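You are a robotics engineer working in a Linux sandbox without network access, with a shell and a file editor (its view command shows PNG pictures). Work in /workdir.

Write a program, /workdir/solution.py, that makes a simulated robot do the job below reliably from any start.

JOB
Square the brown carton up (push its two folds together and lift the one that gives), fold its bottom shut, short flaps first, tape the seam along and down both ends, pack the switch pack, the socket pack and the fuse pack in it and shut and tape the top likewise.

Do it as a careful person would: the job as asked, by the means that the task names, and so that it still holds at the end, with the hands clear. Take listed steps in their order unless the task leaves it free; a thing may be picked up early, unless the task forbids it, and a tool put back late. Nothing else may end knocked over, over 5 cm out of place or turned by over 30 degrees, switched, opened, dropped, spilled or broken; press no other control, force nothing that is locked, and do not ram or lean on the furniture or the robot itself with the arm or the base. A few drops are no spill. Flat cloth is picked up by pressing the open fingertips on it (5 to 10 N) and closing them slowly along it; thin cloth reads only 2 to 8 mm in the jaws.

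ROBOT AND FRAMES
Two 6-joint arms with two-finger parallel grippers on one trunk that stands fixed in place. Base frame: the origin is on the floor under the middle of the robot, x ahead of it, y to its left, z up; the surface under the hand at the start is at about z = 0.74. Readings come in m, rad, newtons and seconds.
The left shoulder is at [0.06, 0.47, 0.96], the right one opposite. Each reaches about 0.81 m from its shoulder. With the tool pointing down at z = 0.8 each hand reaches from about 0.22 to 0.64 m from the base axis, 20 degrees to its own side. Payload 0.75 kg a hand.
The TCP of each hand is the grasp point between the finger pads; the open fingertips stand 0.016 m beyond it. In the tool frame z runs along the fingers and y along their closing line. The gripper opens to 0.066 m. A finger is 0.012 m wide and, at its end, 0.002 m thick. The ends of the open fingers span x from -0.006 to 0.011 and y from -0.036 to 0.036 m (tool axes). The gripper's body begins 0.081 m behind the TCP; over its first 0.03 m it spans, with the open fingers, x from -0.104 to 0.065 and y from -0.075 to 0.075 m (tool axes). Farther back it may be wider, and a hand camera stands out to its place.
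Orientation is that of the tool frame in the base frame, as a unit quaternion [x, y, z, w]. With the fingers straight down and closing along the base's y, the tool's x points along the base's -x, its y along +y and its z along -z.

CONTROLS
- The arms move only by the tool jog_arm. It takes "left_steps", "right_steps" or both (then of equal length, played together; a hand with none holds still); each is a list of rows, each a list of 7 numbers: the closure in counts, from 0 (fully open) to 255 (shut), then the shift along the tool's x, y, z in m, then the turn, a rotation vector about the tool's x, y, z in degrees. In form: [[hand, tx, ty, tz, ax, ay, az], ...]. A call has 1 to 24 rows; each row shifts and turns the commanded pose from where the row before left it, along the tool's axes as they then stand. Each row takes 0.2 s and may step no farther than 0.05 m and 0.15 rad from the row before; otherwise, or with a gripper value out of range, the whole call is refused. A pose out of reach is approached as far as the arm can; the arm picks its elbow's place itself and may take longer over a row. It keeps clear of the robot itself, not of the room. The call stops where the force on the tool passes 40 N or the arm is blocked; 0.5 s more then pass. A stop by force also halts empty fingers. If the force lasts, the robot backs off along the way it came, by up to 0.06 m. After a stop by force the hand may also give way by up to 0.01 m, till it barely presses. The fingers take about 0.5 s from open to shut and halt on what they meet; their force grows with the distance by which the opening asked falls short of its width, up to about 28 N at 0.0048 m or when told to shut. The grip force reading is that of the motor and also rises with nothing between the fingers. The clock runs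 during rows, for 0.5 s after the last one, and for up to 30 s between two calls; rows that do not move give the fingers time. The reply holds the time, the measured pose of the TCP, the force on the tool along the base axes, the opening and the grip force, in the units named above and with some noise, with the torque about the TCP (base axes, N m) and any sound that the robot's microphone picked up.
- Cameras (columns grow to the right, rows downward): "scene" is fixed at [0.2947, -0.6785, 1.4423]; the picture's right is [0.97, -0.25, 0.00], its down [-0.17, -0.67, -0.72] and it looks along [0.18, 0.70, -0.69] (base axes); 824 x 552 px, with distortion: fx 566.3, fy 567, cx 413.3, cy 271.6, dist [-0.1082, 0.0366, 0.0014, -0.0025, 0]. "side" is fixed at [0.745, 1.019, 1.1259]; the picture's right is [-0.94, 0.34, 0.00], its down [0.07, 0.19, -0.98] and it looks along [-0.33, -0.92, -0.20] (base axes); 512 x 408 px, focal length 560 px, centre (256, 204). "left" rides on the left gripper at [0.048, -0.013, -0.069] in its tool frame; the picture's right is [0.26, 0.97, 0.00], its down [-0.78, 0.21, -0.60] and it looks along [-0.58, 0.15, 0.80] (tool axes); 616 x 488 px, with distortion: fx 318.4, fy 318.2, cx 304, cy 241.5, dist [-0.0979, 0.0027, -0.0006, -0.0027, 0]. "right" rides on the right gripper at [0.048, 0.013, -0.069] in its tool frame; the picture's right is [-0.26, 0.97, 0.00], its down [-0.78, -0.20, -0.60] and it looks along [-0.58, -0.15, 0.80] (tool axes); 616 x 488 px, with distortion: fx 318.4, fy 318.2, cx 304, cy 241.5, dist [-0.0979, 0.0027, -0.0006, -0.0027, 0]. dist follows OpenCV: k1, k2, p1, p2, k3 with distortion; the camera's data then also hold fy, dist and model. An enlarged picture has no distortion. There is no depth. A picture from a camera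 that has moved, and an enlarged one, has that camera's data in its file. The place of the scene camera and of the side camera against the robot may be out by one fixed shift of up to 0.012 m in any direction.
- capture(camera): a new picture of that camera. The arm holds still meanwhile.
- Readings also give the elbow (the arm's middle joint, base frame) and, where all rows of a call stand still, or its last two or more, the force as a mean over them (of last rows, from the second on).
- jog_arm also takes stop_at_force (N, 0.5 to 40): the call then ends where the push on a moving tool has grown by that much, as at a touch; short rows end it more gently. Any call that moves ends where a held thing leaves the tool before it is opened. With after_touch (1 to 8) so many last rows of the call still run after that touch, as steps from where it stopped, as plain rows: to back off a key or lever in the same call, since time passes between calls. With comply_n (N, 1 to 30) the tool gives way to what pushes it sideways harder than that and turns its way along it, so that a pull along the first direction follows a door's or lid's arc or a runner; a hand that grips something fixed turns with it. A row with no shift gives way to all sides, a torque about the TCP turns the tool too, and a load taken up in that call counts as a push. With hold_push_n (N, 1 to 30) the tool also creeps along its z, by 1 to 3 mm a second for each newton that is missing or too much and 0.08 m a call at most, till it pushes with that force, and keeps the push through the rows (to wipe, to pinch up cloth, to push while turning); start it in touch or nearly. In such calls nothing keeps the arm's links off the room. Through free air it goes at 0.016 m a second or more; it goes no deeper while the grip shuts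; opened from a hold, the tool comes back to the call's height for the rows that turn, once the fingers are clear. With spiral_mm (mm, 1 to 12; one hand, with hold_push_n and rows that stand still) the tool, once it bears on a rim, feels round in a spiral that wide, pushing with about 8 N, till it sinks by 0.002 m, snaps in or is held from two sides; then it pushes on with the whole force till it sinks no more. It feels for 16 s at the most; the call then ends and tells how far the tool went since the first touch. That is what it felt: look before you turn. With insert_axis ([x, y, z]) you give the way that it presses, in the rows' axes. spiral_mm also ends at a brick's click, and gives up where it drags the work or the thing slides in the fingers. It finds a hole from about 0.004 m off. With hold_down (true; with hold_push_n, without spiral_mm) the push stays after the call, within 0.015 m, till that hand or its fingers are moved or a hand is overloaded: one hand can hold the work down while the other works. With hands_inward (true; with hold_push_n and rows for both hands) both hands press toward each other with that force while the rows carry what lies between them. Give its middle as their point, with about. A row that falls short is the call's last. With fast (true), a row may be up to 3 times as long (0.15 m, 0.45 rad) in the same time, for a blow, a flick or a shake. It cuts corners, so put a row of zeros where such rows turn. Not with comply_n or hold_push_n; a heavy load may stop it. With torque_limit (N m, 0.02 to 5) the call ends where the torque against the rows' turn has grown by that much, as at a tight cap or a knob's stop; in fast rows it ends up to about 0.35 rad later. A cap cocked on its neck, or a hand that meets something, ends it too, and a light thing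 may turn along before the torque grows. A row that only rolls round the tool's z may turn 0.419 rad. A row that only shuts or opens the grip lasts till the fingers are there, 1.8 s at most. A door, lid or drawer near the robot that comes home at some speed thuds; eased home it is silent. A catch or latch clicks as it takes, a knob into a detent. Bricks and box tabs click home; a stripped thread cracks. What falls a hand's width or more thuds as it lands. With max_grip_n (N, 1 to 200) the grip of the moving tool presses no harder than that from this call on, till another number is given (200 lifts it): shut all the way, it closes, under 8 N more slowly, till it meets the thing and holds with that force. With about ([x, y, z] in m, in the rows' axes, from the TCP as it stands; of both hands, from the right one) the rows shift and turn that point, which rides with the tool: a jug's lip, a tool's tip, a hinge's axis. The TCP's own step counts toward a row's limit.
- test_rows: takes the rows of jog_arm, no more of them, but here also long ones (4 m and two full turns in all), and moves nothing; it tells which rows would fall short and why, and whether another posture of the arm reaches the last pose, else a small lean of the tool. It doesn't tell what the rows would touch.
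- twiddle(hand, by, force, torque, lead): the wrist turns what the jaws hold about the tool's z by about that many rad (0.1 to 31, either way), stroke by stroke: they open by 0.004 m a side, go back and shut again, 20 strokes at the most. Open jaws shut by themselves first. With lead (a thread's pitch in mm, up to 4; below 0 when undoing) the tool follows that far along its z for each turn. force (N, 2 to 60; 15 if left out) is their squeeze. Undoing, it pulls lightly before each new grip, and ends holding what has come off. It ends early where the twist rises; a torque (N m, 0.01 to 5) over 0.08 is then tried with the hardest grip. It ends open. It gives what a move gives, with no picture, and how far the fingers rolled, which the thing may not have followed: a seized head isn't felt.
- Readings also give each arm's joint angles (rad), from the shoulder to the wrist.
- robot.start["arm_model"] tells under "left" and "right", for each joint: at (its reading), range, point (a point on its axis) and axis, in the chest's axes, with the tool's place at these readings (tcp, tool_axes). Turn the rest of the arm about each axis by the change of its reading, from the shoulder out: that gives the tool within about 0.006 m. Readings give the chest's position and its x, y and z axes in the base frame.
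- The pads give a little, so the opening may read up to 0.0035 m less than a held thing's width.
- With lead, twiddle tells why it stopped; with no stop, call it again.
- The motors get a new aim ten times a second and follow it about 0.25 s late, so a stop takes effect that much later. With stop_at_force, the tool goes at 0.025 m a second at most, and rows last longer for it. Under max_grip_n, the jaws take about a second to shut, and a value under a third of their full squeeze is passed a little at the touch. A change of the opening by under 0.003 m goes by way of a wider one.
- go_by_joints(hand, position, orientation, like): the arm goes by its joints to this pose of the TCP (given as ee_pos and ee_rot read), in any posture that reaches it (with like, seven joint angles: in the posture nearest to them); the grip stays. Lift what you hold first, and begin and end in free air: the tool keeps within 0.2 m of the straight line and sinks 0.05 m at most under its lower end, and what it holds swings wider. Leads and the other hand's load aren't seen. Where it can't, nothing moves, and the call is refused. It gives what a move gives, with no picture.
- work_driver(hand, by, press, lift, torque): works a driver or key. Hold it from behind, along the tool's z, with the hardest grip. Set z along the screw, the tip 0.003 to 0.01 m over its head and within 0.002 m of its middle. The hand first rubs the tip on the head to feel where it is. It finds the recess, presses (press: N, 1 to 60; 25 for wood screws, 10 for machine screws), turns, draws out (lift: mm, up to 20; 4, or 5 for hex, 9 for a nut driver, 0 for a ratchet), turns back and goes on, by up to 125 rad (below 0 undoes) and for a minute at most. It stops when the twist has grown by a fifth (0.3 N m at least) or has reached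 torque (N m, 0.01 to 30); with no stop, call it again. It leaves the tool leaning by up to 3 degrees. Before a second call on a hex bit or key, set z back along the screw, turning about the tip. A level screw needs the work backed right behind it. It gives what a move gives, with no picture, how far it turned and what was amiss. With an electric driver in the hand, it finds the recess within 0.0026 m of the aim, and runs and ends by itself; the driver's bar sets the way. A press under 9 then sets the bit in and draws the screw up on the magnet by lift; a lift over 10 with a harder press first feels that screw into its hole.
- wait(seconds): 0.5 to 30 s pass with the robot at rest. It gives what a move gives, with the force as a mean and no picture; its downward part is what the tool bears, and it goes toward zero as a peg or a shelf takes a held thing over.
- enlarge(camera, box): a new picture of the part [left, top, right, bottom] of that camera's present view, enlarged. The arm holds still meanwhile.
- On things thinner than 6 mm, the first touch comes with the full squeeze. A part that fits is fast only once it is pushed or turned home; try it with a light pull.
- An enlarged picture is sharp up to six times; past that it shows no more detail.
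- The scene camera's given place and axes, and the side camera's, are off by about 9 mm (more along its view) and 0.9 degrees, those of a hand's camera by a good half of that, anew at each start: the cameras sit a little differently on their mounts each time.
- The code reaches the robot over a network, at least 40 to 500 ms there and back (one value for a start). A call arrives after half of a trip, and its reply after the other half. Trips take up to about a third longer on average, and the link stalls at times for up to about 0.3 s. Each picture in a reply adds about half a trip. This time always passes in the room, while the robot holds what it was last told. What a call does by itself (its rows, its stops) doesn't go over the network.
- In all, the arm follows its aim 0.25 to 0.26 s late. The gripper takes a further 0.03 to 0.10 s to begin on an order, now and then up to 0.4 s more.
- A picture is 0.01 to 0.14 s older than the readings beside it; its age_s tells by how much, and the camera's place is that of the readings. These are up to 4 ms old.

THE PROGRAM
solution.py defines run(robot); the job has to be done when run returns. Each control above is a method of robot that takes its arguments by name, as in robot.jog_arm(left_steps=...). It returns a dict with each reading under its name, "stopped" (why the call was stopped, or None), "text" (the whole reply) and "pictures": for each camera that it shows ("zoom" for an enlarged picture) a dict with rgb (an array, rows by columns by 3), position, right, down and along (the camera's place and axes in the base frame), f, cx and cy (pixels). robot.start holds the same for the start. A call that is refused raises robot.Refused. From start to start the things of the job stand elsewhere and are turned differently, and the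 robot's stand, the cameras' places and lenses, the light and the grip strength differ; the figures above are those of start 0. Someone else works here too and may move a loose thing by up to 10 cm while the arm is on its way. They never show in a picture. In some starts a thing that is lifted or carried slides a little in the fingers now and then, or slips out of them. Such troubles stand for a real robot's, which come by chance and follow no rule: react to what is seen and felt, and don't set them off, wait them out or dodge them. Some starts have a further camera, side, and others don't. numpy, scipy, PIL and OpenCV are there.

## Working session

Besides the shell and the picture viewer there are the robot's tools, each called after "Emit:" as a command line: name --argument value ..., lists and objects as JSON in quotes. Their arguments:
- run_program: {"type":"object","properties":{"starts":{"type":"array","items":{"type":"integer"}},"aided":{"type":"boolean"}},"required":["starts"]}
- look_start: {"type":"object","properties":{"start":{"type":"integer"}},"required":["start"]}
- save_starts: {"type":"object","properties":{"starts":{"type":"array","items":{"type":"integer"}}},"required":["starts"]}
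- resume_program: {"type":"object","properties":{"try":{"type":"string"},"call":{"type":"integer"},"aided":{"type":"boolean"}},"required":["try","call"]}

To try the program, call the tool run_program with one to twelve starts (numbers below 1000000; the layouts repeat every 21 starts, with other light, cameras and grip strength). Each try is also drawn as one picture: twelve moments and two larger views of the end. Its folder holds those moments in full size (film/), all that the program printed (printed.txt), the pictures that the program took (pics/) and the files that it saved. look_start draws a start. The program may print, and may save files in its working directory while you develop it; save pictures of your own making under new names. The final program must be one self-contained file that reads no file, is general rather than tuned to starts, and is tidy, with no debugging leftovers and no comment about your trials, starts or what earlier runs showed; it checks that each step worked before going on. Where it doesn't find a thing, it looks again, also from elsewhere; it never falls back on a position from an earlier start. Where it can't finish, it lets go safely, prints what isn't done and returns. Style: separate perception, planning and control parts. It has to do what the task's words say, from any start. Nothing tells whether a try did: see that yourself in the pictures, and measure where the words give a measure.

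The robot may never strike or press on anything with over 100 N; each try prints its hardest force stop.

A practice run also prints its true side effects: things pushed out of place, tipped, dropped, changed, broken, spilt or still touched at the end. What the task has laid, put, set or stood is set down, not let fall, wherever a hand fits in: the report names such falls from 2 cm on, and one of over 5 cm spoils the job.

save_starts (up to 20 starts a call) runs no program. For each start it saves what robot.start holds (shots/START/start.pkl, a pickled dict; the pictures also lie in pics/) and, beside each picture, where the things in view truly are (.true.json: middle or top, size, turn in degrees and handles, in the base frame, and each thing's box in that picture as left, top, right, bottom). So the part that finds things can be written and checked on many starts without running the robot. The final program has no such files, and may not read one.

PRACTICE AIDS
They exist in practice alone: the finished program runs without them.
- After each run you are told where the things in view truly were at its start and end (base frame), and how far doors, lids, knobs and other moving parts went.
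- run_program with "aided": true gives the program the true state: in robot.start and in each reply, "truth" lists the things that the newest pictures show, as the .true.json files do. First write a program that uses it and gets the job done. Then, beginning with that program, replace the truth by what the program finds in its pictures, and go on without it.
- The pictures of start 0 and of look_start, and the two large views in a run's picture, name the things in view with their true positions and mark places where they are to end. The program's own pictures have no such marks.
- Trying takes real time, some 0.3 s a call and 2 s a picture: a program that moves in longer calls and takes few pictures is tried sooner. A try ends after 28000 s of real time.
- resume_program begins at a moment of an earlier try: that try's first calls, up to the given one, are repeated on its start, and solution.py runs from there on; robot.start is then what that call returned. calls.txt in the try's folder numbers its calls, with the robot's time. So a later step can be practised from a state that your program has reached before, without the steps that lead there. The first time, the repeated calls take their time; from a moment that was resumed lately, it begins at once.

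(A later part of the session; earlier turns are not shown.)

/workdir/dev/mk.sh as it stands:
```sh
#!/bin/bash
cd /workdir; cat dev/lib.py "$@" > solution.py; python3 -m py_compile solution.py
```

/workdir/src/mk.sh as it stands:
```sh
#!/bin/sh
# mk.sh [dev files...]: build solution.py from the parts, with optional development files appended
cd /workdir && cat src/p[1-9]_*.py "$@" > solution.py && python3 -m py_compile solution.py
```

```bash
cd /workdir; cat src/p4_planning.py src/p8_eyes.py
```

```text
# ======================================================================================
# Planning: paths
# ======================================================================================

@dataclass
class Plan:
    """One way to do a move with one hand: its stages are lists of fingertip poses."""
    stages: list
    cost: float = 0.0
    label: object = None
    path: np.ndarray = None
    room: float = -1.0
    score: float = -99.0


class Planner:
    """Finds joint paths that keep the arms within their range and clear of the scene."""

    def __init__(self, control, scene):
        self.control, self.scene, self.arms = control, scene, control.arms
        self.random = np.random.default_rng(0)

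    def clearance(self, hand, q, boxes, opening=None, touch=(), partner=None):
        """Least distance of each posture from the table, the boxes and the other arm.

        Fingers and load may touch what `touch` names; `partner` is the other arm's posture.
        """
        arm = self.arms[hand]
        centres, radii = arm.spheres(np.nan_to_num(q), self.control.opening[hand] if opening is None else opening)
        may_touch = np.arange(len(radii)) < FINGERS
        first = FINGERS + len(BODY_SPHERES)
        may_touch[first:first + len(arm.held)] = True
        gaps = centres[..., 2] - TABLE - radii + ("table" in touch) * may_touch
        for box in boxes:
            gaps = np.minimum(gaps, box.distance(centres) - radii + box.name.startswith(tuple(touch)) * may_touch)
        from_base = np.linalg.norm(centres - (arm.shoulder - 0.05 * Z), axis=-1) - 0.085 - radii
        gaps[..., :-4] = np.minimum(gaps, from_base)[..., :-4]
        if partner is not None:
            others, other_radii = self.arms[other(hand)].spheres(partner, self.control.opening[other(hand)])
            apart = np.linalg.norm(centres[..., :, None, :] - others[..., None, :, :], axis=-1) - other_radii
            gaps = np.minimum(gaps, apart.min(-1) - radii)
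        return gaps.min(-1)

    def rank(self, hand, plans, boxes, opening=None, touch=(), flips=(False, True), room=0.015):
        """The plans that the arm can follow, best first, each with its joint path."""
        arm, out = self.arms[hand], []
        for plan in plans:
            points, tools = interpolate([pose for stage in plan.stages for pose in stage])
            for flipped in flips:
                path = arm.joints(points, tools, flipped)
                margin = min(joint_margin(path).min(), 0.6 - np.abs(np.diff(path, axis=0)).max(initial=0))
                if not margin > 0.015:
                    continue
                gap = self.clearance(hand, path, boxes, opening, touch).min()
                travel = np.abs(path[0] - self.control.aim[hand]).sum()
                score = min(margin / 0.2, 1) + 2 * min(gap / room, 1) - plan.cost - 0.02 * travel
                out.append(replace(plan, path=path, room=gap, score=score))
        return sorted(out, key=lambda plan: -plan.score)

    def pair(self, ranked, least=-0.004):
        """The best plans for both hands, of equally many stages, that keep the hands apart."""
        options = sorted(itertools.product(ranked["left"][:8], ranked["right"][:8]),
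                         key=lambda both: -both[0].score - both[1].score)
        best = None
        for left, right in options:
            if min(left.room, right.room) < least:
                continue
            joints = {}
            for hand, plan in zip(HANDS, (left, right)):
                poses = [pose for stage in plan.stages for pose in stage]
                joints[hand] = self.arms[hand].joints(*map(np.array, zip(*poses)), plan.path[0, 4] < 0)
            apart = self.clearance("left", joints["left"], [], touch=("table",), partner=joints["right"]).min()
            score = left.score + right.score + 2 * min(apart / 0.015, 1)
            if apart > least and (best is None or score > best[0]):
                best = score, {"left": left, "right": right}
        if best is None:
            raise Failure("the hands cannot both reach their places")
        return best[1]

    def along(self, ways, step):
        """Joint paths that take each hand straight through its poses, all in step."""
        ways = {hand: [self.control.aimed(hand), *poses] for hand, poses in ways.items()}
        paths = {hand: [] for hand in ways}
        for k in range(len(next(iter(ways.values()))) - 1):
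            count = max(len(interpolate(way[k:k + 2], step, 0.11)[0]) - 1 for way in ways.values())
            share = np.arange(1, count + 1)[:, None] / count
            for hand, way in ways.items():
                (p0, r0), (p1, r1) = way[k:k + 2]
                paths[hand] += list(self.arms[hand].joints(
                    p0 + (p1 - p0) * share, r0 @ from_rotvec(to_rotvec(r0.T @ r1) * share),
                    self.control.aim[hand][4] < 0))
        for hand, path in paths.items():
            last = self.control.aim[hand]
            for k, q in enumerate(path):             # hold still at a pose that cannot be taken
                usable = np.abs(q - last).max() < 1.0 and np.all(np.abs(q - np.clip(q, *JOINT_RANGE.T)) < 0.1)
                path[k] = last = np.clip(q, *JOINT_RANGE.T) if usable else last
        return paths

    def joint_line(self, hand, postures):
        """Rows along straight joint moves. The wrist bends through straight with all else still."""
        corners = [postures[0]]
        for a, b in zip(postures, postures[1:]):
            if a[4] * b[4] < 0:
                middle = a + (b - a) * a[4] / (a[4] - b[4])
                corners += [np.r_[middle[:4], math.copysign(0.26, end[4]), middle[5]] for end in (a, b)]
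            corners.append(b)
        path = []
        for a, b in zip(corners, corners[1:]):
            points, tools = self.arms[hand].pose(a + (b - a) * np.linspace(0, 1, 9)[:, None])
            twists = np.arccos(np.clip(((tools[1:] * tools[:-1]).sum((1, 2)) - 1) / 2, -1, 1))
            count = math.ceil(max(8 * np.linalg.norm(np.diff(points, axis=0), axis=1).max() / 0.038,
                                  8 * twists.max() / 0.12, np.abs(b - a).max() / 0.15, 1))
            path += list(a + (b - a) * np.arange(1, count + 1)[:, None] / count)

    def transit(self, hand, goal, allowed=None):
        """A path through free air to the posture, or None. `allowed` may rule out postures."""
        arm, start = self.arms[hand], self.control.aim[hand]
        boxes, partner = self.scene.boxes(), self.control.aim[other(hand)]
        ends = self.clearance(hand, np.array([start, goal]), boxes, partner=partner)

        def lifted(q, height):
            point, tool = arm.pose(q)
            point = point + height * Z
            return arm.joints(point, arm.within_reach(point, tool), q[4] < 0)

        def routes():
            yield []
            for up, down in ((0, 0.06), (0.06, 0), (0.06, 0.06), (0.13, 0.06), (0.06, 0.13), (0.14, 0.14)):
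                yield [lifted(q, height) for q, height in ((start, up), (goal, down)) if height]
            for attempt in range(240):
                spread = (0.1 + attempt / 400) * vec(1, 0.7, 0.7, 1.5, 1.2, 1.5)
                vias = [start + (goal - start) * share + spread * self.random.normal(vec(0, -1, 0, 0, 0, 0))
                        for share in ((0.5,), (0.2, 0.8))[attempt % 2]]
                if attempt % 3 == 0:
                    vias = [lifted(start, 0.08), *vias, lifted(goal, 0.08)]
                yield vias

        best = None
        for vias in routes():
            if any(not joint_margin(q) > 0.05 for q in vias):
                continue
            path = self.joint_line(hand, [start, *vias, goal])
            if allowed is not None and not allowed(path):
                continue
            points = arm.pose(path)[0]
            needed = np.minimum.reduce([np.full(len(path), 0.03)] + [
                gap - 0.004 + 0.15 * np.linalg.norm(points - arm.pose(q)[0], axis=1)
                for gap, q in zip(ends, (start, goal))])
            spare = (self.clearance(hand, path, boxes, partner=partner) - needed).min()
            if spare >= 0:
                return path
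            if spare > -0.012 and (best is None or spare > best[0]):
                best = spare, path
        return None if best is None else best[1]

    def viewpoints(self, hand, target, distance, slope, used):
        """Postures from which a hand's camera sees the target over the fingers, best first.

        The view should look down by about `slope` and differ from those from the places `used`.
        """
        arm, partner = self.arms[hand], self.control.aim[other(hand)]
        bearing, down, roll, flipped = (own.ravel() for own in np.meshgrid(
            np.arange(0, 360, 15), np.arange(25, 86, 10), np.arange(0, 360, 30), (False, True)))
        sight = axis_turns(2, np.radians(bearing)) @ axis_turns(1, np.radians(90 + down))
        tools = sight @ axis_turns(2, np.radians(roll)) @ turn(X, -15) @ arm.camera[1].T
        eyes = target - distance * sight[..., 2]
        q = arm.joints(eyes + tools @ (TIP - arm.camera[0]), tools, flipped)
        able = joint_margin(q) > 0.1
        q, eyes, down = q[able], eyes[able], down[able]
        gap = self.clearance(hand, q, self.scene.boxes(), OPEN, partner=partner)
        score = (np.minimum(joint_margin(q) / 0.3, 1) + 2 * np.minimum(gap / 0.05, 1) - np.abs(down - slope) / 25
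                 - 0.2 * np.abs(q - self.control.aim[hand]).sum(1))
        for place in used:
            score -= 3 * np.clip((unit(eyes - target) @ unit(place - target) - 0.6) / 0.4, 0, 1)
        centres, radii = self.arms[other(hand)].spheres(partner)
        for share in (0.35, 0.6, 0.85):
            apart = np.linalg.norm((target + share * (eyes - target))[:, None] - centres, axis=-1) - radii
            score -= np.clip(1 - apart.min(1) / 0.08, 0, 2)
        return [q[k] for k in np.argsort(-score) if gap[k] > 0.025]


class Mover:
    """Carries out planned moves."""

    def __init__(self, control, planner):
        self.control, self.planner, self.arms = control, planner, control.arms

    def follow(self, ways, step=0.02, hold=0, **options):
        """Move the hands straight through their poses. Returns why they stopped, or None."""
        return self.control.play(self.planner.along(ways, step), hold, **options)

    def insist(self, ways, limit=0.025):
        """Follow the poses one by one, leading each hand by what the load holds it back.

        Returns whether the hands got through.
        """
        lead = {hand: np.zeros(3) for hand in ways}
        for poses in zip(*ways.values()):
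            goals = dict(zip(ways, poses))
            if self.follow({hand: [(point + lead[hand], tool)] for hand, (point, tool) in goals.items()}, 0.01):
                return False
            for hand, (point, _) in goals.items():
                if np.linalg.norm(point - self.control.pose(hand)[0]) > 0.045:
                    return False
                behind = self.control.shortfall(hand)
                lead[hand] = 0.8 * behind * min(1, limit / max(np.linalg.norm(behind), 1e-6))
        return True

    def shift(self, hand, by, step=0.02, **options):
        point, tool = self.control.aimed(hand)
        return self.follow({hand: [(point + by, tool)]}, step, **options)

    def try_reach(self, hand, goal, allowed=None, hold=0):
        """Bring a hand to a posture through free air. Returns whether it got there."""
        for _ in range(3):
            path = self.planner.transit(hand, goal, allowed)
            if path is None:
                break
            stopped = self.control.play({hand: path}, hold)
            if stopped and "left the tool" in stopped:
                if len(self.arms[hand].held):
                    raise Slip(f"the {hand} hand lost what it held")
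            elif stopped:
                self.shift(hand, 0.03 * Z)
            elif np.abs(self.control.measured(hand) - goal).max() < 0.15:
                return True
            else:
                self.control.take_over(hand)
                self.control.adrift.add(hand)
        return False

    def reach(self, hand, goal, allowed=None):
        """Put a hand exactly into a posture, parking the other one if it is in the way."""
        if not self.try_reach(hand, goal, allowed):
            if not len(self.arms[other(hand)].held):
                self.park(other(hand))
            if not self.try_reach(hand, goal, allowed):
                raise Failure(f"the {hand} hand finds no free way")
        self.control.settle(hand)

    def reach_both(self, goals):
        """Bring both hands to their postures, first the one whose goal the other does not block."""
        def blocked(hand):
            return self.planner.clearance(hand, goals[hand], [], touch=("table",),
                                          partner=self.control.aim[other(hand)]) < 0.03
        order = sorted(HANDS, key=blocked)
        if blocked(order[0]):
            self.park(order[1])
        for hand in order:
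            self.reach(hand, goals[hand])
        if np.abs(self.control.aim[order[0]] - goals[order[0]]).max() > 0.05:
            self.reach(order[0], goals[order[0]])

    def park(self, hand):
        """Take a hand up to its own side, away from the table."""
        now = self.control.aim[hand]
        goal = vec(0.25, -0.35, 1.75, np.clip(now[3], -0.6, 0.6), math.copysign(0.8, now[4]), now[5])
        path = self.planner.transit(hand, goal)
        if path is not None:
            self.control.play({hand: path})


# ======================================================================================
# Perception: finding the things
# ======================================================================================

# Before the survey, everything low over the table or far out on it counts as taken.
UNSEEN = [block("unseen", (0.2, -0.8, 0.7), (1, 0.6, 0.86)), block("unseen", (0.66, -0.8, 0.7), (1, 0.6, 1.2))]


def leaflet_box(points):
    """The space that the slanted leaflet at the back of the table takes, from points seen on it."""
    points = points[(points[:, 2] > 0.79) & (points[:, 2] < 1.1) & (points[:, 0] > 0.55) & (np.abs(points[:, 1]) < 0.5)]
    if len(points) < 60:
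        return block("leaflet", (0.7, -0.45, TABLE), (1, 0.4, 1.05))
    on = np.ones(len(points), bool)
    for tolerance in (0.08, 0.03, 0.012, 0.006):
        middle = np.median(points[on], axis=0)
        normal = np.linalg.svd(points[on] - middle, full_matrices=False)[2][2]
        on = np.abs((points - middle) @ normal) < tolerance
    axes = frame(normal * np.sign(normal[0]), Z)
    across = np.percentile((points[on] - middle) @ axes[:, 0], (0.5, 99.5)) + (-0.03, 0.03)
    foot = (TABLE - middle[2]) / axes[2, 1]
    return block("leaflet", (across[0], foot, -0.003), (across[1], foot + 0.33, 0.1)).placed(middle, axes)


class Eyes:
    """Takes pictures with the hands' cameras and keeps the scene up to date from them."""

    def __init__(self, control, mover, scene):
        self.control, self.mover, self.planner, self.scene = control, mover, mover.planner, scene
        self.mounts = {hand: given_mount(control.reading, hand) for hand in HANDS}
        self.card = {hand: PLAIN_CARD for hand in HANDS}
        for hand in HANDS:
            control.arms[hand].camera = self.mounts[hand]

    def take(self, hand):
        control = self.control
        return View(control.capture(hand), hand, self.mounts[hand], control.arms,
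                    {own: control.measured(own) for own in HANDS}, control.opening)

    def maps(self, views, colour):
        return [colour_map(view, colour, self.card) for view in views]

    def spot(self, views, colour, height, boxes, yaws, plane=None):
        """The best place for a footprint of that colour at that height: score, x, y, yaw."""
        plane = plane or Plane(height)
        return plane.best_match(plane.mean(views, self.maps(views, colour))[0], boxes, yaws)

    def survey(self):
        """Look the table over, calibrate the arms by it and find everything."""
        self.scene.fixtures, views = UNSEEN, []
        for attempt in range(3):
            for hand in HANDS:
                self.mover.park(other(hand))
                for posture in SURVEY[hand]:
                    varied = np.array(posture) + attempt * vec(0.06, -0.04, 0, 0, -0.08, 0.25)
                    if self.mover.try_reach(hand, varied, hold=2):
                        views.append(self.take(hand))
            if self.study(views[-24:]):
                return
        raise Failure("not all of the things were found on the table")

    def study(self, views):
        calibration = Calibration(views, self.mounts)
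        found = [self.spot(views, "card", 0.75, [block("", (-0.185, -0.125, -1), (0.185, 0.125, 1))],
                           range(-140, -39, 4), Plane(0.75, 0.006))]
        self.learn_card(views, Carton(*found[0][1:]))
        found += [self.spot(views, name, TABLE + size[2], Pack(name, 0, 0, 0, size).boxes(), range(0, 180, 6))
                  for name, size in PACK_SIZES.items()]
        found.append(self.spot(views, "red", TABLE + 0.049, [GUN_PARTS[0], GUN_PARTS[2]], range(-180, 180, 4)))
        if min(score for score, *_ in found) < 0.3 or np.median(np.abs(calibration.misses())) > 1:
            return False
        count = len(calibration.values)

        def make(values):
            calibration.apply(values[:count])
            carton, *packs, gun = values[count:].reshape(-1, 3)
            self.scene.carton, self.scene.gun = Carton(*carton), Gun(*gun)
            self.scene.packs = {name: Pack(name, *place, size) for (name, size), place in zip(PACK_SIZES.items(), packs)}
            return self.scene.boxes(without=("unseen", "platform", "leaflet", "beyond"))

        values, support = fit_edges(make, np.r_[calibration.values, np.array(found)[:, 1:].ravel()],
                                    np.r_[Calibration.SPREAD, [0.02, 0.02, 5] * len(found)], views, [],
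                                    reaches=(10, 6, 4, 2.5), spacing=0.012,
                                    further=lambda trial: calibration.residuals(trial[:count]))
        make(values)
        calibration.adopt(values[:count])
        self.scene.table = self.table_outline(views)
        right_edge = self.scene.table[:, 1].min()
        self.scene.fixtures = [leaflet_box(calibration.points()),
                               block("beyond", (0.6, -1.2, TABLE), (1.2, right_edge - 0.03, 1.1))]
        return support > 0.5

    def learn_card(self, views, carton):
        """Colours are judged against that of the carton, as each camera sees it."""
        points = np.array([[carton.at(along, carton.rise, height) for along in np.linspace(-0.14, 0.14, 15)]
                           for height in np.linspace(-0.1, 0.1, 11)])
        for hand in HANDS:
            seen = np.vstack([view.sample(view.rgb, view.project(points))[
                view.sample(view.free.astype(np.uint8), view.project(points)) > 0]
                for view in views if view.hand == hand])
            if len(seen) > 30:
                self.card[hand] = np.median(tones(seen), axis=0)

    def table_outline(self, views):
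        """A convex polygon round the things that is known to be table top."""
        plane = Plane(TABLE)
        wood = plane.mean(views, self.maps(views, "table"))[0] > 0.5
        things = [*self.scene.packs.values(), self.scene.gun]
        gaps = np.min([box.distance(plane.points) for thing in things for box in thing.boxes()], axis=0)
        labels, _ = ndimage.label(ndimage.binary_opening(wood, iterations=3))
        near = np.unique(labels[(gaps < 0.04) & (labels > 0)])
        inside = np.isin(labels, near) | (gaps < 0.002)
        return cv2.convexHull(plane.points[inside][:, :2].astype(np.float32))[:, 0]

    def look(self, hands, target, distance, slope, earlier=()):
        """New views of the target, one from each of the hands, from other places than the earlier ones."""
        used = [view.position for view in earlier]
        for hand in hands:
            self.control.opening[hand] = OPEN
        for hand in sorted(hands, key=lambda own: np.linalg.norm(self.control.aimed(own)[0] - target)):
            for posture in self.planner.viewpoints(hand, target, distance, slope, used)[:60:20]:
                if self.mover.try_reach(hand, posture, hold=2):
                    arm = self.control.arms[hand]
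                    used.append(arm.pose(posture, at=arm.camera[0])[0])
                    break
        return [self.take(hand) for hand in hands]

    def fit(self, make, starts, steps, spread, views, colour, without):
        """The values under which `make(values)` agrees with the views, and how well it does, from 0 to 1."""
        others = self.scene.boxes(without=(*without, "leaflet", "beyond"))
        values, cover = fit_outline(make, starts, steps, views, self.maps(views, colour), others)
        values, support = fit_edges(make, values, spread, views, others)
        return values, min(cover, support)

    def find_carton(self, expected, likely=(), hands=HANDS, views=()):
        """Measure the carton's place, corner and upper flaps. It may also be as one of the `likely` ones."""
        count = 4 if expected.lying else 8

        def carton(values):
            upper = expected.upper if expected.lying else tuple(values[4:])
            return replace(expected, x=values[0], y=values[1], yaw=values[2], upper=upper,
                           corner=float(np.clip(values[3], 2, 140)))

        self.scene.carton, views = expected, list(views)
        for attempt in range(3):
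            while len(views) < 2 * (attempt + 1):
                views += self.look(hands, expected.centre + 0.03 * Z, 0.37 + 0.03 * attempt, 50, views)
            starts = [vec(own.x, own.y, own.yaw, own.corner, *own.upper)[:count] for own in (expected, *likely)]
            if attempt:
                starts += [starts[0] + np.r_[0.07 * heading(way)[:2], [0] * (count - 2)] for way in range(0, 360, 60)]
            values, quality = self.fit(lambda trial: carton(trial).boxes(), starts,
                                       vec(0.003, 0.003, 1.5, 2, 4, 4, 4, 4)[:count],
                                       vec(0.01, 0.01, 4, 5, 10, 10, 10, 10)[:count], views, "carton", ("carton",))
            if quality > 0.5:
                self.scene.carton = carton(values)
                return self.scene.carton
        raise Failure("the carton is not seen as it should be")

    def find_lying(self, expected, colour, without, hand, distance):
        """Measure where a pack or the gun lies, from afar as well if it is not at its place."""
        def thing(values):
            return replace(expected, x=values[0], y=values[1], yaw=values[2])

        views, guess = [], expected
        for attempt in range(5):
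            views += self.look([hand], guess.centre, distance + 0.12 * (attempt % 2), 65, views)
            own = [box.placed(-Z * expected.centre[2], np.eye(3)) for box in thing((0, 0, 0)).boxes()]
            height = max(box.corners()[:, 2].max() for box in expected.boxes()) - 0.003
            score, *place = self.spot(views, colour, height, own[:3:2], range(-180, 180, 6))
            starts = [vec(guess.x, guess.y, guess.yaw), vec(*place)]
            values, quality = self.fit(lambda trial: thing(trial).boxes(), starts, vec(0.002, 0.002, 1.5),
                                       vec(0.01, 0.01, 4), views, colour, without)
            if quality > 0.5:
                return thing(values)
            guess = thing(place) if score > 0.25 else expected
        raise Failure(f"the {without[0]} is not found")

    def find_pack(self, expected, hand="left"):
        self.scene.packs[expected.name] = expected
        self.scene.packs[expected.name] = self.find_lying(expected, expected.name, (expected.name,), hand, 0.24)
        return self.scene.packs[expected.name]

    def find_gun(self):
        self.scene.gun = self.find_lying(self.scene.gun, "gun", ("gun",), "right", 0.3)
        return self.scene.gun

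    def find_held(self, hand, grip, boxes, colour, views):
        """Measure how a thing sits in a hand, from the other hand's views. None if they do not show it."""
        point, tool = self.control.pose(hand)

        def seated(values):
            axes = grip.axes @ from_rotvec(np.radians(values[3:]))
            return Grip(grip.point + grip.axes @ values[:3], axes)

        def make(values):
            pose = seated(values).carried(point, tool)
            return [box.placed(*pose) for box in boxes]

        spread = vec(0.006, 0.003, 0.006, 2, 5, 2)
        values, quality = self.fit(make, [np.zeros(6)], spread / 3, spread, views, colour, ())
        return seated(values) if quality > 0.45 else None
```

```bash
cd /workdir; cat dev/aid.py dev/go.sh dev/off.py; cat src/p7_fitting.py
```

```text
# ---------------------------------------------------------------- development shim
import pickle, sys, time, traceback, base64, zlib
np.set_printoptions(precision=3, suppress=True, linewidth=200)
RESUME = None
LAST = 99
EXPERIMENT = None
TRUST = False
JOINTS = []
LOG = open('log.txt', 'w')
def log(*a, show=False):
    print(*a, file=LOG, flush=True)
    if show: print(*a)
def f3(v, k=1000): return '(' + ' '.join('%.0f' % (k * x) for x in v) + ')'
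class Spy:
    def __init__(s, robot):
        s.robot, s.start, s.Refused, s.n, s.truth, s.job = robot, robot.start, robot.Refused, 0, {}, None
        s.keep(robot.start)
    def keep(s, r):
        t = r.get('truth')
        if t:
            for x in (t['things'] if isinstance(t, dict) else t): s.truth[x['name']] = {**x, 'n': s.n}
    def __getattr__(s, name):
        def call(**k):
            try: r = getattr(s.robot, name)(**k)
            except s.Refused as e:
                log('   refused', name, str(e)[:150]); raise
            s.n += 1; s.keep(r)
            names = [f.name + ':%d' % f.lineno if i == 0 else f.name for i, f in enumerate([f for f in traceback.extract_stack()[::-1] if hasattr(Job, f.name) or hasattr(Eyes, f.name)][:2])]
            o = '%d t%.0f %s %s' % (s.n, r.get('time', 0), name[:4], '<'.join(names))
            if 'left_ee_pos' in r and name != 'capture':
                c = s.job.control; keep = c.reading; c.reading = r
                for h in HANDS:
                    if h + '_steps' in k or k.get('hand') == h or name == 'wait':
                        JOINTS.append((h, c.measured(h), c.command[h], r[h + '_contact_force'], r[h + '_ft_torque'], s.n))
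                        o += ' %s%d%s F%s w%.0f' % (h[0].upper(), len(k.get(h + '_steps', [])), f3(c.pose(h)[0]), f3(r[h + '_contact_force'], 1), 1000 * r[h + '_grip_width'])
                c.reading = keep
                if 'right wall' in ' '.join(s.truth): o += ' | ' + brief(s)
            o += ''.join(' ' + l.strip() for l in r.get('text', '').splitlines() if 'heard:' in l)
            log(o)
            if r.get('stopped'): log('%d %s STOP %s' % (s.n, names, r['stopped'][:110]), show=True)
            return r
        return call
def true_pose(spy):
    T = lambda k: spy.truth['brown carton ' + k]
    fresh = lambda names: max(names, key=lambda k: T(k).get('n', 0))
    wall = fresh(['right wall', 'left wall', 'back wall']); h = unit(-np.array(T(wall)['axis']))
    a = 180 - T(wall)['now'] if wall == 'back wall' else T(wall)['now']
    flap = fresh(['front bottom flap', 'front top flap', 'back bottom flap', 'back top flap'])
    u = np.array(T(flap)['axis']) * (-1 if flap in ('front bottom flap', 'back top flap') else 1); u = unit(u - h * (u @ h)); w = np.cross(u, h)
    k = Carton(0, 0, 0, corner=a); m = k.wall({'right wall': 1, 'left wall': 0, 'back wall': 3}[wall])[0]
    return np.array(T(wall)['centre']) - m[0] * u - m[1] * w, u, h, a
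def true_carton(spy):
    c, u, h, a = true_pose(spy); F = lambda m, sides: tuple(spy.truth[f'brown carton {k} {m} flap']['now'] for k in sides.split())
    yaw = math.degrees(math.atan2(u[1], u[0]))
    if h[2] > .7: return Carton(c[0], c[1], yaw, False, 180 - a, F('top', 'left right back front'), F('bottom', 'left right back front'))
    return Carton(c[0], c[1], yaw, h[2] > -.7, a, F('bottom', 'left right front back'), F('top', 'left right front back'))
def brief(spy):
    try:
        c, u, h, a = true_pose(spy); k = true_carton(spy)
        return '%s y%.0f h%.0f u%.0f c%.0f %s' % (f3(c), k.yaw, math.degrees(math.asin(np.clip(h[2], -1, 1))), math.degrees(math.asin(u[2])), k.corner, f3(k.upper, 1))
    except KeyError: return '?'
def plain(x):
    if isinstance(x, Grip): return ('Grip', x.point, x.axes)
    if isinstance(x, Box): return (type(x).__name__, x.name, x.centre, x.axes, x.half)
    if isinstance(x, (Carton, Pack, Gun, Scene)): return (type(x).__name__, *[plain(v) for v in x.__dict__.values()])
    if isinstance(x, dict): return {k: plain(v) for k, v in x.items()}
    if isinstance(x, list): return [plain(v) for v in x]
    return x
def unplain(x):
    if isinstance(x, tuple) and x and isinstance(x[0], str) and x[0] in ('Grip', 'Box', 'Drum', 'Carton', 'Pack', 'Gun', 'Scene'): return globals()[x[0]](*[unplain(v) for v in x[1:]])
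    if isinstance(x, dict): return {k: unplain(v) for k, v in x.items()}
    if isinstance(x, list): return [unplain(v) for v in x]
    return x
def arm_state(arms): return {h: (a.offsets, a.seat, a.camera, a.held) for h, a in arms.items()}
RealEyes = Eyes
class Eyes(RealEyes):
    shift = np.zeros(3); taken = []; count = 0
    @property
    def spy(s): return s.control.robot
    def moved(s, t):
        p = turn(Z, s.shift[2]) @ vec(t.x - .45, t.y + .1, 0) + vec(.45 + s.shift[0], s.shift[1] - .1, 0)
        return replace(t, x=p[0], y=p[1], yaw=t.yaw + s.shift[2])
    def true(s, like):
        T = s.spy.truth
        if isinstance(like, Carton): return s.moved(true_carton(s.spy))
        if isinstance(like, Gun): t = T['red tape gun']; return s.moved(Gun(*t['handles'][0][:2], t['yaw']))
        t = T[like.name]; return s.moved(Pack(like.name, *t['centre'][:2], t['yaw'], like.size, t['foot_top_z'][0]))
    def take(s, hand):
        v = super().take(hand); s.taken.append(v); return v
    def fit(s, *a):
        r = super().fit(*a); s.quality.append(round(float(r[1]), 2)); return r
    def record(s, kind, args, f, views=()):
        s.taken, s.quality, before, t = list(views), [], plain(s.scene), time.process_time()
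        try: got = f()
        except Failure as e: got = None; err = e
        s.count += 1
        pickle.dump(dict(kind=kind, args=plain(list(args)), scene=before, arms=arm_state(s.control.arms), card=s.card, mounts=s.mounts, truth=s.spy.truth, shift=s.shift, got=plain(got),
            poses={h: s.control.pose(h) for h in HANDS},
            views=[(cv2.imencode('.png', v.rgb)[1], v.hand, v.f, v.middle, v.postures, v.openings) for v in s.taken]), open('see%03d_%s.pkl' % (s.spy.n, kind), 'wb'))
        s.note = '%d see %s n%d q%s %.0fs' % (s.spy.n, kind, len(s.taken), s.quality, time.process_time() - t)
        return got
    def judge(s, got, like):
        if not s.spy.truth:
            log(s.note, got and (f3((got.x, got.y)) + ' %.1f' % got.yaw + (' c%.0f %s' % (got.corner, f3(got.upper, 1)) if isinstance(got, Carton) else '')), show=not got)
            if got is None: raise Failure('not seen')
            return got
        t = s.true(like)
        if got is None:
            log(s.note, 'FAILED', show=True)
            if TRUST: raise Failure('not seen')
            return t
        d = [got.x - t.x, got.y - t.y]; dy = wrap(got.yaw - t.yaw, 180 if isinstance(t, Pack) else 360); o = f3(d) + ' %.1f' % dy
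        bad = np.hypot(*d) > .006 or abs(dy) > 3
        if isinstance(t, Carton):
            e = np.array(got.upper) - t.upper; o += ' c%.0f %s' % (got.corner - t.corner, f3(e, 1)); bad |= abs(got.corner - t.corner) > 5 or np.abs(e).max() > 12
        log(s.note, 'err', o, 'BAD' if bad else '', show=bad)
        return t if bad and not TRUST else got
    def survey(s):
        s.record('survey', (), super().survey)
        S = s.scene
        if s.spy.truth:
            s.spy.capture(camera='scene')
            things = [S.carton, S.gun, *S.packs.values()]
            def err(sh):
                s.shift = sh; return np.array([[k.x - s.true(k).x, k.y - s.true(k).y] for k in things]).ravel()
            s.shift = least_squares(err, np.zeros(3), x_scale=[.01, .01, 1]).x
            log(s.note, 'shift', s.shift, 'err', f3(err(s.shift)), f3([wrap(k.yaw - s.true(k).yaw, 180) for k in things], 1), show=True)
    def find_carton(s, expected, likely=(), hands=HANDS, views=()):
        got = s.record('carton', (expected, list(likely)), lambda: RealEyes.find_carton(s, expected, likely, hands, views), views)
        s.scene.carton = s.judge(got, expected); return s.scene.carton
    def find_lying(s, expected, *a):
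        return s.judge(s.record('lying', (expected, *a), lambda: RealEyes.find_lying(s, expected, *a)), expected)
    def find_held(s, hand, grip, boxes, colour, views):
        got = s.record('held', (hand, grip, boxes, colour), lambda: RealEyes.find_held(s, hand, grip, boxes, colour, views), views)
        o = 'none' if got is None else f3(grip.axes.T @ (got.point - grip.point)) + f3(np.degrees(to_rotvec(grip.axes.T @ got.axes)), 1)
        if s.spy.truth and colour != 'gun':
            for g in (grip, got or grip):
                c = g.carried(*s.control.pose(hand))[0]; t = s.true(Pack(colour, 0, 0, 0, (0, 0, 0))); o += ' err' + f3([c[0] - t.x, c[1] - t.y, c[2] - s.spy.truth[colour]['centre'][2]])
        log(s.note, o, show=got is None); return got
def run(robot):
    global given_mount
    spy = Spy(robot); first = 0; t0 = time.time()
    if RESUME:
        st = pickle.loads(zlib.decompress(base64.b64decode(RESUME))); given_mount = lambda r, h: st['mounts'][h]
        spy.n = st['n'] + 1; spy.start = robot.wait(seconds=0.5); spy.keep(spy.start)
    job = spy.job = Job(spy)
    if RESUME:
        first = st['k']; spy.truth = {**st['truth'], **spy.truth} if spy.truth else {}
        for h in HANDS: a = job.arms[h]; a.offsets, a.seat, a.camera, _ = st['arms'][h]; job.control.take_over(h)
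        job.scene.__dict__.update(unplain(st['scene']).__dict__); job.work = unplain(st['work']); job.control.opening.update(st['opening'])
        job.eyes.card, job.eyes.shift, job.eyes.mounts = st['card'], st['shift'], st['mounts']; job.control.command.update(st['command'])
    try:
        for k, (name, step) in list(enumerate(job.steps()))[first:LAST + 1]:
            pickle.dump(dict(k=k, n=spy.n, truth=spy.truth, arms=arm_state(job.arms), scene=plain(job.scene), work=plain(job.work), opening=job.control.opening, command=job.control.command,
                             card=job.eyes.card, shift=job.eyes.shift, mounts=job.eyes.mounts), open('state%d.pkl' % k, 'wb'))
            log('== %d %s @%d %.0fs %s' % (k, name, spy.n, time.time() - t0, brief(spy) if spy.truth else ''), show=True)
            (EXPERIMENT(job, spy) if EXPERIMENT else step())
    except Exception as e:
        log('TROUBLE', repr(e), [(f.name, f.lineno) for f in traceback.extract_tb(e.__traceback__)][1:], show=True)
    log('end @%d %s' % (spy.n, brief(spy) if spy.truth else ''), show=True)
    pickle.dump(JOINTS, open('joints.pkl', 'wb'))
    if not EXPERIMENT: job.withdraw()
#!/bin/sh
# go.sh [run K] [NAME=value ...]: build with the shim, optionally resuming at step K of a run
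cd /workdir; python3 - "$@" <<'P'
import sys,base64,zlib,pickle,glob
a=[x for x in sys.argv[1:] if '=' not in x]; o=''
if a:
    d=glob.glob(f'runs/{a[0]}*')[0]; b=open(f'{d}/state{a[1]}.pkl','rb').read(); o+='RESUME=%r\n'%base64.b64encode(zlib.compress(b)); print('resume',d,'call',pickle.loads(b)['n'])
o+=''.join(x+'\n' for x in sys.argv[1:] if '=' in x)
open('/tmp/opts.py','w').write(o)
P
src/mk.sh dev/aid.py $X /tmp/opts.py
import glob,pickle,sys,time
exec(compile(''.join(open(f).read() for f in sorted(glob.glob('/workdir/src/p[1-9]_*.py'))),'prog','exec'))
np.set_printoptions(precision=3,suppress=True,linewidth=200)
def survey(run):
    raw,mounts,truth=pickle.load(open(f'/workdir/runs/{run}/survey.pkl','rb'))
    arms={h:Arm(h) for h in HANDS}
    for h in HANDS: arms[h].camera=mounts[h]
    views=[]
    for p,h,q,o in raw:
        p['rgb']=cv2.imdecode(p['rgb'],1); views.append(View(p,h,mounts[h],arms,q,o))
    return views,mounts,truth
def calibrated(run):
    import os
    views,mounts,truth=survey(run); f=f'/workdir/runs/{run}/cal2.pkl'; arms=views[0].arms
    if os.path.exists(f):
        pts,miss,c=pickle.load(open(f,'rb'))
        for h in HANDS: arms[h].offsets,arms[h].camera=c[h]
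        for v in views: v.place()
    else:
        pts,miss=calibrate(views,mounts); pickle.dump((pts,miss,{h:(arms[h].offsets,arms[h].camera) for h in HANDS}),open(f,'wb'))
    return views,pts,miss,truth
def sheet(ims,cols,w,name='a'):
    ims=[cv2.resize(i,(w,int(i.shape[0]*w/i.shape[1])),interpolation=cv2.INTER_AREA) for i in ims]
    ims=[i if i.ndim==3 else np.dstack([i]*3) for i in ims]
    ims+=[ims[0]*0]*(-len(ims)%cols)
    cv2.imwrite(f'/workdir/v/{name}.png',np.vstack([np.hstack(ims[i:i+cols]) for i in range(0,len(ims),cols)])[...,::-1])
import os
def shim():
    src=open('/workdir/dev/aid.py').read(); a=src.index('def true_pose'); b=src.index('RealEyes = Eyes'); exec(src[a:b],globals())
shim()
def f3(v,k=1000): return '('+' '.join('%.0f'%(k*x) for x in v)+')'
def seen(path):
    """a recorded perception call: the record, with views and scene rebuilt, and Eyes on them"""
    d=pickle.load(open(path,'rb')); arms={h:Arm(h) for h in HANDS}
    for h in HANDS: a=arms[h]; a.offsets,a.seat,a.camera,a.held=d['arms'][h]
    views=[]
    for png,hand,f,mid,q,o in d['views']:
        v=View.__new__(View); v.arms,v.hand,v.f,v.middle,v.postures,v.openings,v.rgb=arms,hand,f,mid,q,o,cv2.imdecode(png,1); v.place(); views.append(v)
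    d['views']=views; d['scene']=unplain(d['scene']); d['args']=unplain(d['args']); d['got']=unplain(d['got'])
    e=Eyes.__new__(Eyes); e.scene,e.card,e.mounts=d['scene'],d['card'],d['mounts']
    e.control=type('C',(),dict(arms=arms,pose=staticmethod(lambda h:d['poses'][h])))(); d['eyes']=e
    return d
def draw(view,boxes,col=(0,255,255),im=None):
    im=view.rgb.copy() if im is None else im
    for b in boxes:
        pts,dirs=b.edges(.004); P=b.centre+(pts*b.half)@b.axes.T
        vis=~np.any([o.hides(P,view.position) for o in boxes],axis=0)
        for x,y in view.project(P[vis]):
            if 0<=x<im.shape[1]-.5 and 0<=y<im.shape[0]-.5: im[int(round(y)),int(round(x))]=col
    return im


# ======================================================================================
# Perception: fitting models to pictures
# ======================================================================================

def tones(rgb):
    """Logarithms of red over green, blue over green, and brightness."""
    red, green, blue = np.moveaxis(np.log(np.asarray(rgb, np.float32) + 6), -1, 0)
    return np.stack([red - green, blue - green, np.maximum(red, green)], -1)


def between(values, low, high, soft):
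    return np.clip(np.minimum(values - low, high - values) / soft + 0.5, 0, 1)


# Ranges of the three tones, counted from those of the flat carton.
PLAIN_CARD = vec(0.22, -0.33, 5.15)
COLOURS = {"card": ((-0.16, 0.16), (-0.2, 0.14), (-0.5, 0.6)),
           "carton": ((-0.09, 0.13), (-0.2, 0.09), (-1.5, 0.45)),
           "table": ((-0.14, 0.12), (0.08, 0.33), (-1.9, -0.25)),
           "switch pack": ((-2, -0.42), (-4, -0.1), (-1.3, 1.5)),
           "socket pack": ((-0.6, -0.2), (0.12, 0.6), (-2.6, -0.25)),
           "fuse pack": ((0.14, 0.9), (-3, -0.17), (-1.1, 1.5)),
           "red": ((0.32, 3), (-0.22, 0.6), (-1.8, 1.5)),
           "gun": ((0.12, 3), (-3, 0.6), (-1.8, 1.5))}


def colour_map(view, colour, card):
    """How well each pixel has the colour, from 0 to 1. `card` holds each camera's tones of the carton."""
    values = tones(cv2.GaussianBlur(view.rgb, (0, 0), 1.0)) - card[view.hand]
    return np.prod([between(values[..., k], *COLOURS[colour][k], soft)
                    for k, soft in enumerate((0.05, 0.05, 0.2))], axis=0).astype(np.float32)


class Plane:
    """A level grid over the table, on which the views can be laid."""

    def __init__(self, height, step=0.004, low=(0.1, -0.68), high=(0.86, 0.42)):
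        self.step = step
        xs, ys = np.arange(low[0], high[0], step), np.arange(low[1], high[1], step)
        self.points = np.stack([*np.meshgrid(xs, ys), np.full((len(ys), len(xs)), height)], -1)

    def mean(self, views, images):
        """The images' mean at each point, and the weight of the views behind it."""
        total = weight = 0
        for view, image in zip(views, images):
            pixels = view.project(self.points)
            seen = view.sample(view.free.astype(np.float32), pixels) * unit(view.position - self.points)[..., 2] ** 2
            total, weight = total + seen * view.sample(image, pixels), weight + seen
        return (total / np.maximum(weight, 1e-3)).astype(np.float32), weight

    def best_match(self, values, boxes, yaws, rim=0.012):
        """Where the boxes' footprint has high values inside and low ones round it: score, x, y, yaw."""
        size = math.ceil((max(np.linalg.norm(box.corners()[:, :2], axis=1).max() for box in boxes) + rim) / self.step)
        patch = np.dstack([*np.meshgrid(*[np.arange(-size, size + 1) * self.step] * 2), np.zeros((2 * size + 1,) * 2)])
        best = (-1.0, 0, 0, 0)
        for yaw in yaws:
            gap = np.min([box.distance(patch @ turn(Z, yaw) + box.centre[2] * Z) for box in boxes], axis=0)
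            inside, around = gap < 0, (gap > 0) & (gap < rim)
            score = cv2.filter2D(values, -1, inside / inside.sum() - 0.8 * around / around.sum(),
                                 borderType=cv2.BORDER_CONSTANT)
            at = np.unravel_index(score.argmax(), score.shape)
            best = max(best, (float(score[at]), *self.points[at][:2], yaw))
        return best


def fit_outline(make, starts, steps, views, maps, others, scale=0.3):
    """Search for the values whose solids, `make(values)`, best cover the colour in the views.

    Returns them with the share of their outline's area that has the colour.
    """
    evidence, known = [], []
    nearest = [min(np.linalg.norm(box.centre - view.position) for box in make(starts[0])) for view in views]
    for view, colour, depth in zip(views, maps, nearest):
        covered = (~view.free).astype(np.uint8)
        for box in others:
            if np.linalg.norm(box.centre - view.position) < depth + 0.03:
                view.paint(covered, box.corners())
        known.append(cv2.resize(1 - covered.astype(np.float32), None, fx=scale, fy=scale, interpolation=cv2.INTER_AREA))
        evidence.append(cv2.resize(colour - 0.45, None, fx=scale, fy=scale, interpolation=cv2.INTER_AREA) * known[-1])

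    def cover(values, images):
        bodies, total = [box.corners() for box in make(values)], 0.0
        for view, image in zip(views, images):
            mask = np.zeros(image.shape, np.uint8)
            for body in bodies:
                view.paint(mask, body, scale)
            total += float((image * mask).sum())
        return total

    def climb(values, score, factor):
        for _ in range(12):
            before = score
            for step in np.diag(steps * factor):
                for sign in (1, -1):
                    while (trial := cover(values + sign * step, evidence)) > score + 0.5:
                        values, score = values + sign * step, trial
            if score == before:
                break
        return score, values

    climbed = [climb(values, cover(values, evidence), 4) for values in map(np.array, starts)]
    score, values = max(climbed, key=lambda result: result[0])
    for factor in (2, 1, 0.5):
        score, values = climb(values, score, factor)
    area = cover(values, known)
    return values, (score / area + 0.45 if area > 25 else 0.0)


def match_edges(view, solids, others, points, directions, reach):
    """For edge points that the view shows: their index, normal, found place along it, and weight."""
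    index = np.flatnonzero(~np.any([box.hides(points, view.position) for box in solids + others], axis=0))
    pixels = view.project(points[index])
    tangent = view.project(points[index] + 0.001 * directions[index]) - pixels
    length = np.linalg.norm(tangent, axis=1)
    tangent = tangent / np.maximum(length, 1e-6)[:, None]
    normal = tangent[:, ::-1] * vec(-1, 1)
    offsets = np.arange(-reach - 1, reach + 1.1, 0.5)
    lines = pixels[:, None] + offsets[:, None] * normal[:, None]
    if not len(index):
        return index, normal, np.zeros(0), np.zeros(0), np.zeros(0, bool)
    body = np.zeros((2 * view.free.shape[0], 2 * view.free.shape[1]), np.uint8)
    for box in solids:
        view.paint(body, box.corners(), 2.0)
    within = view.sample(body, 2 * lines + 0.5) > 0
    middle = len(offsets) // 2
    outline = within[:, middle - 2] != within[:, middle + 2]
    usable = (view.sample(view.free.astype(np.uint8), lines).all(1) & (length > 0.25)
              & (outline | within.all(1)))
    smooth = np.sqrt(cv2.GaussianBlur(view.rgb.astype(np.float32), (0, 0), 0.7) + 4)
    profile = sum(view.sample(smooth, lines + along * tangent[:, None]) for along in (-2, 0, 2)) / 3
    change = np.linalg.norm(profile[:, 2:] - profile[:, :-2], axis=-1)
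    peaks = (change[:, 1:-1] >= change[:, :-2]) & (change[:, 1:-1] >= change[:, 2:])
    liking = peaks * np.sqrt(change[:, 1:-1]) * np.exp(-0.5 * (offsets[2:-2] / reach) ** 2)
    best, rows = liking.argmax(1) + 1, np.arange(len(index))
    before, peak, after = (change[rows, best + k] for k in (-1, 0, 1))
    found = offsets[best + 1] + 0.25 * np.clip((after - before) / np.maximum(2 * peak - before - after, 1e-6), -1, 1)
    weight = peaks.any(1) * np.clip((peak - 0.12) / 0.5, 0, 1) * np.where(outline, 1, 0.6)
    return [column[usable] for column in (index, normal, (pixels * normal).sum(1) + found, weight, outline)]


def fit_edges(make, values, spread, views, others, reaches=(6, 4, 2.5), spacing=0.008, further=None):
    """Refine values so that the edges of `make(values)` lie on edges in the views.

    Returns them with the share of the outline that does. `further(values)` gives more residuals.
    """
    start = np.array(values, float)
    samples = [box.edges(spacing) for box in make(start)]

    def edge_points(solids):
        return np.vstack([box.centre + (own * box.half) @ box.axes.T for box, (own, _) in zip(solids, samples)])

    for reach in reaches:
        solids = make(values)
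        directions = np.vstack([own @ box.axes.T for box, (_, own) in zip(solids, samples)])
        matches = [match_edges(view, solids, others, edge_points(solids), directions, reach) for view in views]
        weight, outline = (np.concatenate([match[k] for match in matches]) for k in (3, 4))

        def misses(trial):
            points = edge_points(make(trial))
            return np.concatenate([(view.project(points[index]) * normal).sum(1) - found
                                   for view, (index, normal, found, _, _) in zip(views, matches)])

        def residuals(trial):
            return np.r_[softened(misses(trial), reach / 3, weight), (trial - start) / spread,
                         further(trial) if further else ()]

        values = least_squares(residuals, values, x_scale=spread, max_nfev=6).x
    agree = (np.abs(misses(values)) < 1.5) & (weight > 0.15) & outline
    return values, agree.sum() / max(outline.sum(), 15)
```

```bash
cd /workdir; cat dev/mock.py dev/dbg.py; ls runs | tail -12; grep -v " jog_\| capt\| go_b" runs/060_start4*/log.txt | head -60
```

```text
# dry run of the planning on a layout, with a perfect robot and perfect eyes
exec(open('/workdir/dev/off.py').read())
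import json,traceback
class FakeRobot:
    class Refused(Exception): pass
    start={}
def layout(n):
    T={}
    for f in glob.glob(f'/workdir/shots/{n}/pics/*.true.json'):
        for x in json.load(open(f))['things']: T[x['name']]=x
    c=T['brown carton']; cc=np.array(c['centre'])+.075*heading(c['yaw'])
    packs={k:Pack(k,*T[k]['centre'][:2],T[k]['yaw'],s) for k,s in PACK_SIZES.items()}
    rng=np.random.default_rng(n); C=Carton(cc[0],cc[1],c['yaw'])
    if 'red tape gun' in T and 'handles' in T['red tape gun']: g=T['red tape gun']; G=Gun(*g['handles'][0][:2],g['yaw'])
    else:
        while True:
            G=Gun(rng.uniform(.33,.5),rng.uniform(-.52,-.33),rng.uniform(-12,20))
            if gap(laid(outline(C.ground().half),vec(C.x,C.y,C.yaw)),G.boxes())>.02: break
    left=max(p.boxes()[0].corners()[:,1].max() for p in packs.values()); left=max(left+.015,.18)
    far=max(p.boxes()[0].corners()[:,0].max() for p in packs.values())+.03
    return C,G,packs,np.array([[.21,left],[.21,left-.8],[far,left-.8],[far,left]]),far
LOG=[]
class MControl(Control):
    def __init__(s,robot):
        s.robot=robot; s.arms={h:Arm(h) for h in HANDS}; s.sounds=[]; s.opening={h:OPEN for h in HANDS}; s.adrift=set(); s.calls=0; s.nrows=0; s.w={}
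        s.aim={'left':vec(.881,.166,1.454,0,1.545,.878),'right':vec(1.052,.244,1.229,0,1.688,1.045)}; s.worst=1
    def measured(s,h): return s.aim[h]
    def take_over(s,h): pass
    def settle(s,h): pass
    def wait(s,t): s.nrows+=5*t
    def width(s,h): return .022 if h=='right' else .053
    def play(s,paths,hold=0,**o):
        n=max(len(p) for p in paths.values())+hold; s.calls+=-(-n//24); s.nrows+=n+3
        for h,p in paths.items():
            p=np.array(p)
            if len(p)>2 and (np.abs(np.diff(p,axis=0)).max(1)==0).sum()>0 and len(paths)==1: print('   !! held still',h,[f.name for f in traceback.extract_stack()[-5:-1]])
            s.aim[h]=p[-1]
        s.sounds+=['rip','snap'] if len(s.arms['right'].held) else []
class MEyes(Eyes):
    def __init__(s,control,mover,scene):
        s.control,s.mover,s.planner,s.scene=control,mover,mover.planner,scene; s.pics=0
        s.mounts=pickle.load(open('/workdir/runs/057_start19/survey.pkl','rb'))[1]
        for h in HANDS: control.arms[h].camera=s.mounts[h]
    def survey(s):
        S=s.scene; S.carton,S.gun,S.packs,S.table,far=layout(N); S.fixtures=[block('leaflet',(max(far,.68),-.3,TABLE),(1,.1,1.05))]
        for h in HANDS: s.control.aim[h]=np.array(SURVEY[h][-1])
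        s.mover.park('left')
    def take(s,h):
        s.pics+=1; a=s.control.arms[h]; v=type('V',(),{})(); v.position=a.pose(s.control.aim[h],at=a.camera[0])[0]; return v
    def spot(s,*a): return (1,0,0,0)
    def fit(s,make,starts,*a): return starts[0],1
if __name__=='__main__':
    Control,Eyes=MControl,MEyes
    def spy(cls,name,show):
        f=getattr(cls,name)
        def g(s,*a,**k):
            r=f(s,*a,**k); t=show(s,r,*a)
            if t: print('   ',t)
            return r
        setattr(cls,name,g)
    V='-v' in sys.argv
    spy(Job,'slide',lambda s,r,h,p:'slide %s %s -> %s op %.3f'%(h,p.stages[1][0][0],p.stages[2][0][0],p.label))
    spy(Planner,'pair',lambda s,r,*a:(V or min(p.room for p in r.values())<0 or min(joint_margin(p.path).min() for p in r.values())<.06) and ' '.join('%s room %.3f margin %.2f cost %.2f'%(h[0],p.room,joint_margin(p.path).min(),p.cost) for h,p in r.items())+' '+sys._getframe(3).f_code.co_name)
    spy(Mover,'try_reach',lambda s,r,h,*a:not r and 'no way '+h+' '+sys._getframe(2).f_code.co_name+' '+sys._getframe(3).f_code.co_name)
    spy(Job,'begin_alone',lambda s,r,h,p,*a:(V or p.room<0 or joint_margin(p.path).min()<.04) and '%s room %.3f margin %.2f %s'%(h[0],p.room,joint_margin(p.path).min(),sys._getframe(2).f_code.co_name))
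    for N in [int(a) for a in sys.argv[1:] if a.isdigit()]:
        job=Job(FakeRobot); t0=time.time(); print('== layout',N)
        try:
            for name,f in job.steps():
                t=time.time(); f()
                if V: print(name,'%.0fs'%(time.time()-t),job.control.calls,job.eyes.pics)
            job.withdraw(); print('ok %.0fs calls %d pics %d robot %.0fs'%(time.time()-t0,job.control.calls,job.eyes.pics,job.control.nrows/5))
        except Failure as e: print('FAILED',name,e,[f.name for f in traceback.extract_tb(e.__traceback__)])
__name__='x'
exec(open('/workdir/dev/mock.py').read())
Control,Eyes=MControl,MEyes
def upto(n,k):
    global N; N=n; job=Job(FakeRobot)
    for name,f in job.steps()[:k]: f()
    return job
def why(job,h,plans,without=(),touch=(),opening=OPEN,n=6):
    arm=job.arms[h]; out=[]; boxes=job.scene.boxes(without)
    for i,p in enumerate(plans):
        P,T=interpolate([x for s in p.stages for x in s])
        for fl in (False,True):
            q=arm.joints(P,T,fl); m=joint_margin(q); k=m.argmin(); jump=np.nanmax(np.abs(np.diff(q,axis=0)),initial=0)
            g=[(job.planner.clearance(h,q,[b] if b else [],opening,touch).min(),b.name if b else 'table') for b in [None]+boxes]; g=min(g,key=lambda x:x[0])
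            kk=job.planner.clearance(h,q,boxes,opening,touch).argmin()
            out.append((min(m.min(),.6-jump),i,fl,k,len(q),q[k],g,kk))
    out.sort(key=lambda o:-o[0])
    for o in out[:n]: print(h,'m %.2f'%o[0],o[1:5],o[5],'gap %.3f'%o[6][0],o[6][1],o[7])
054_start19
055_start19
056_start19
057_start19
058_start15
058_start9
059_start11
059_start16
060_start19
060_start4
061_start19
062_start19
== 0 look the table over @0 0s (426 -113 745) y-73 h-0 u-0 c2 (0 -0 0 0)
40 see survey n16 q[] 30s shift [0.001 0.    0.239] err (0 -1 -0 0 -0 0 0 0 -0 0) (-0 0 -0 0 0)
== 1 square the carton up @41 168s (426 -113 745) y-73 h-0 u-0 c2 (0 -0 0 0)
50 see lying n1 q[0.96] 3s err (0 1) -0.6 
58 see lying n1 q[0.96] 2s err (0 1) -0.4 
65 see lying n1 q[0.96] 3s err (1 1) 0.2 
73 see lying n1 q[0.8] 3s err (-0 1) -0.2 
81 see lying n1 q[0.97] 3s err (0 1) 0.1 
89 see lying n1 q[0.87] 3s err (0 0) -0.6 
96 see lying n1 q[0.96] 4s err (-0 1) -0.3 
111 t269 wait push_folds:1925<square L0(343 162 859) F(3 -3 -4) w0 R0(417 -85 851) F(1 2 7) w0 | (400 -30 795) y-74 h-0 u0 c135 (-0 0 0 0)
116 see carton n2 q[0.76] 2s err (-1 -0) -0.6 c-0 (0 0 -0 0) 
== 2 stand the carton bottom up @116 380s (414 -77 817) y-73 h-0 u-0 c92 (-0 0 0 0)
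142 see carton n6 q[0.19, 0.23, 0.29] 9s FAILED
168 see carton n6 q[0.19, 0.25, 0.19] 7s FAILED
194 see carton n6 q[0.14, 0.3, 0.17] 9s FAILED
== 3 fold the bottom shut @194 604s (370 -103 820) y-44 h-0 u0 c92 (1 1 0 1)
TROUBLE Failure('the hands cannot both reach their places') [('fold_bottom', 1983), ('swing', 1967), ('both', 1825), ('pair', 700)]
end @194 (370 -103 820) y-44 h-0 u0 c92 (1 1 0 1)
```

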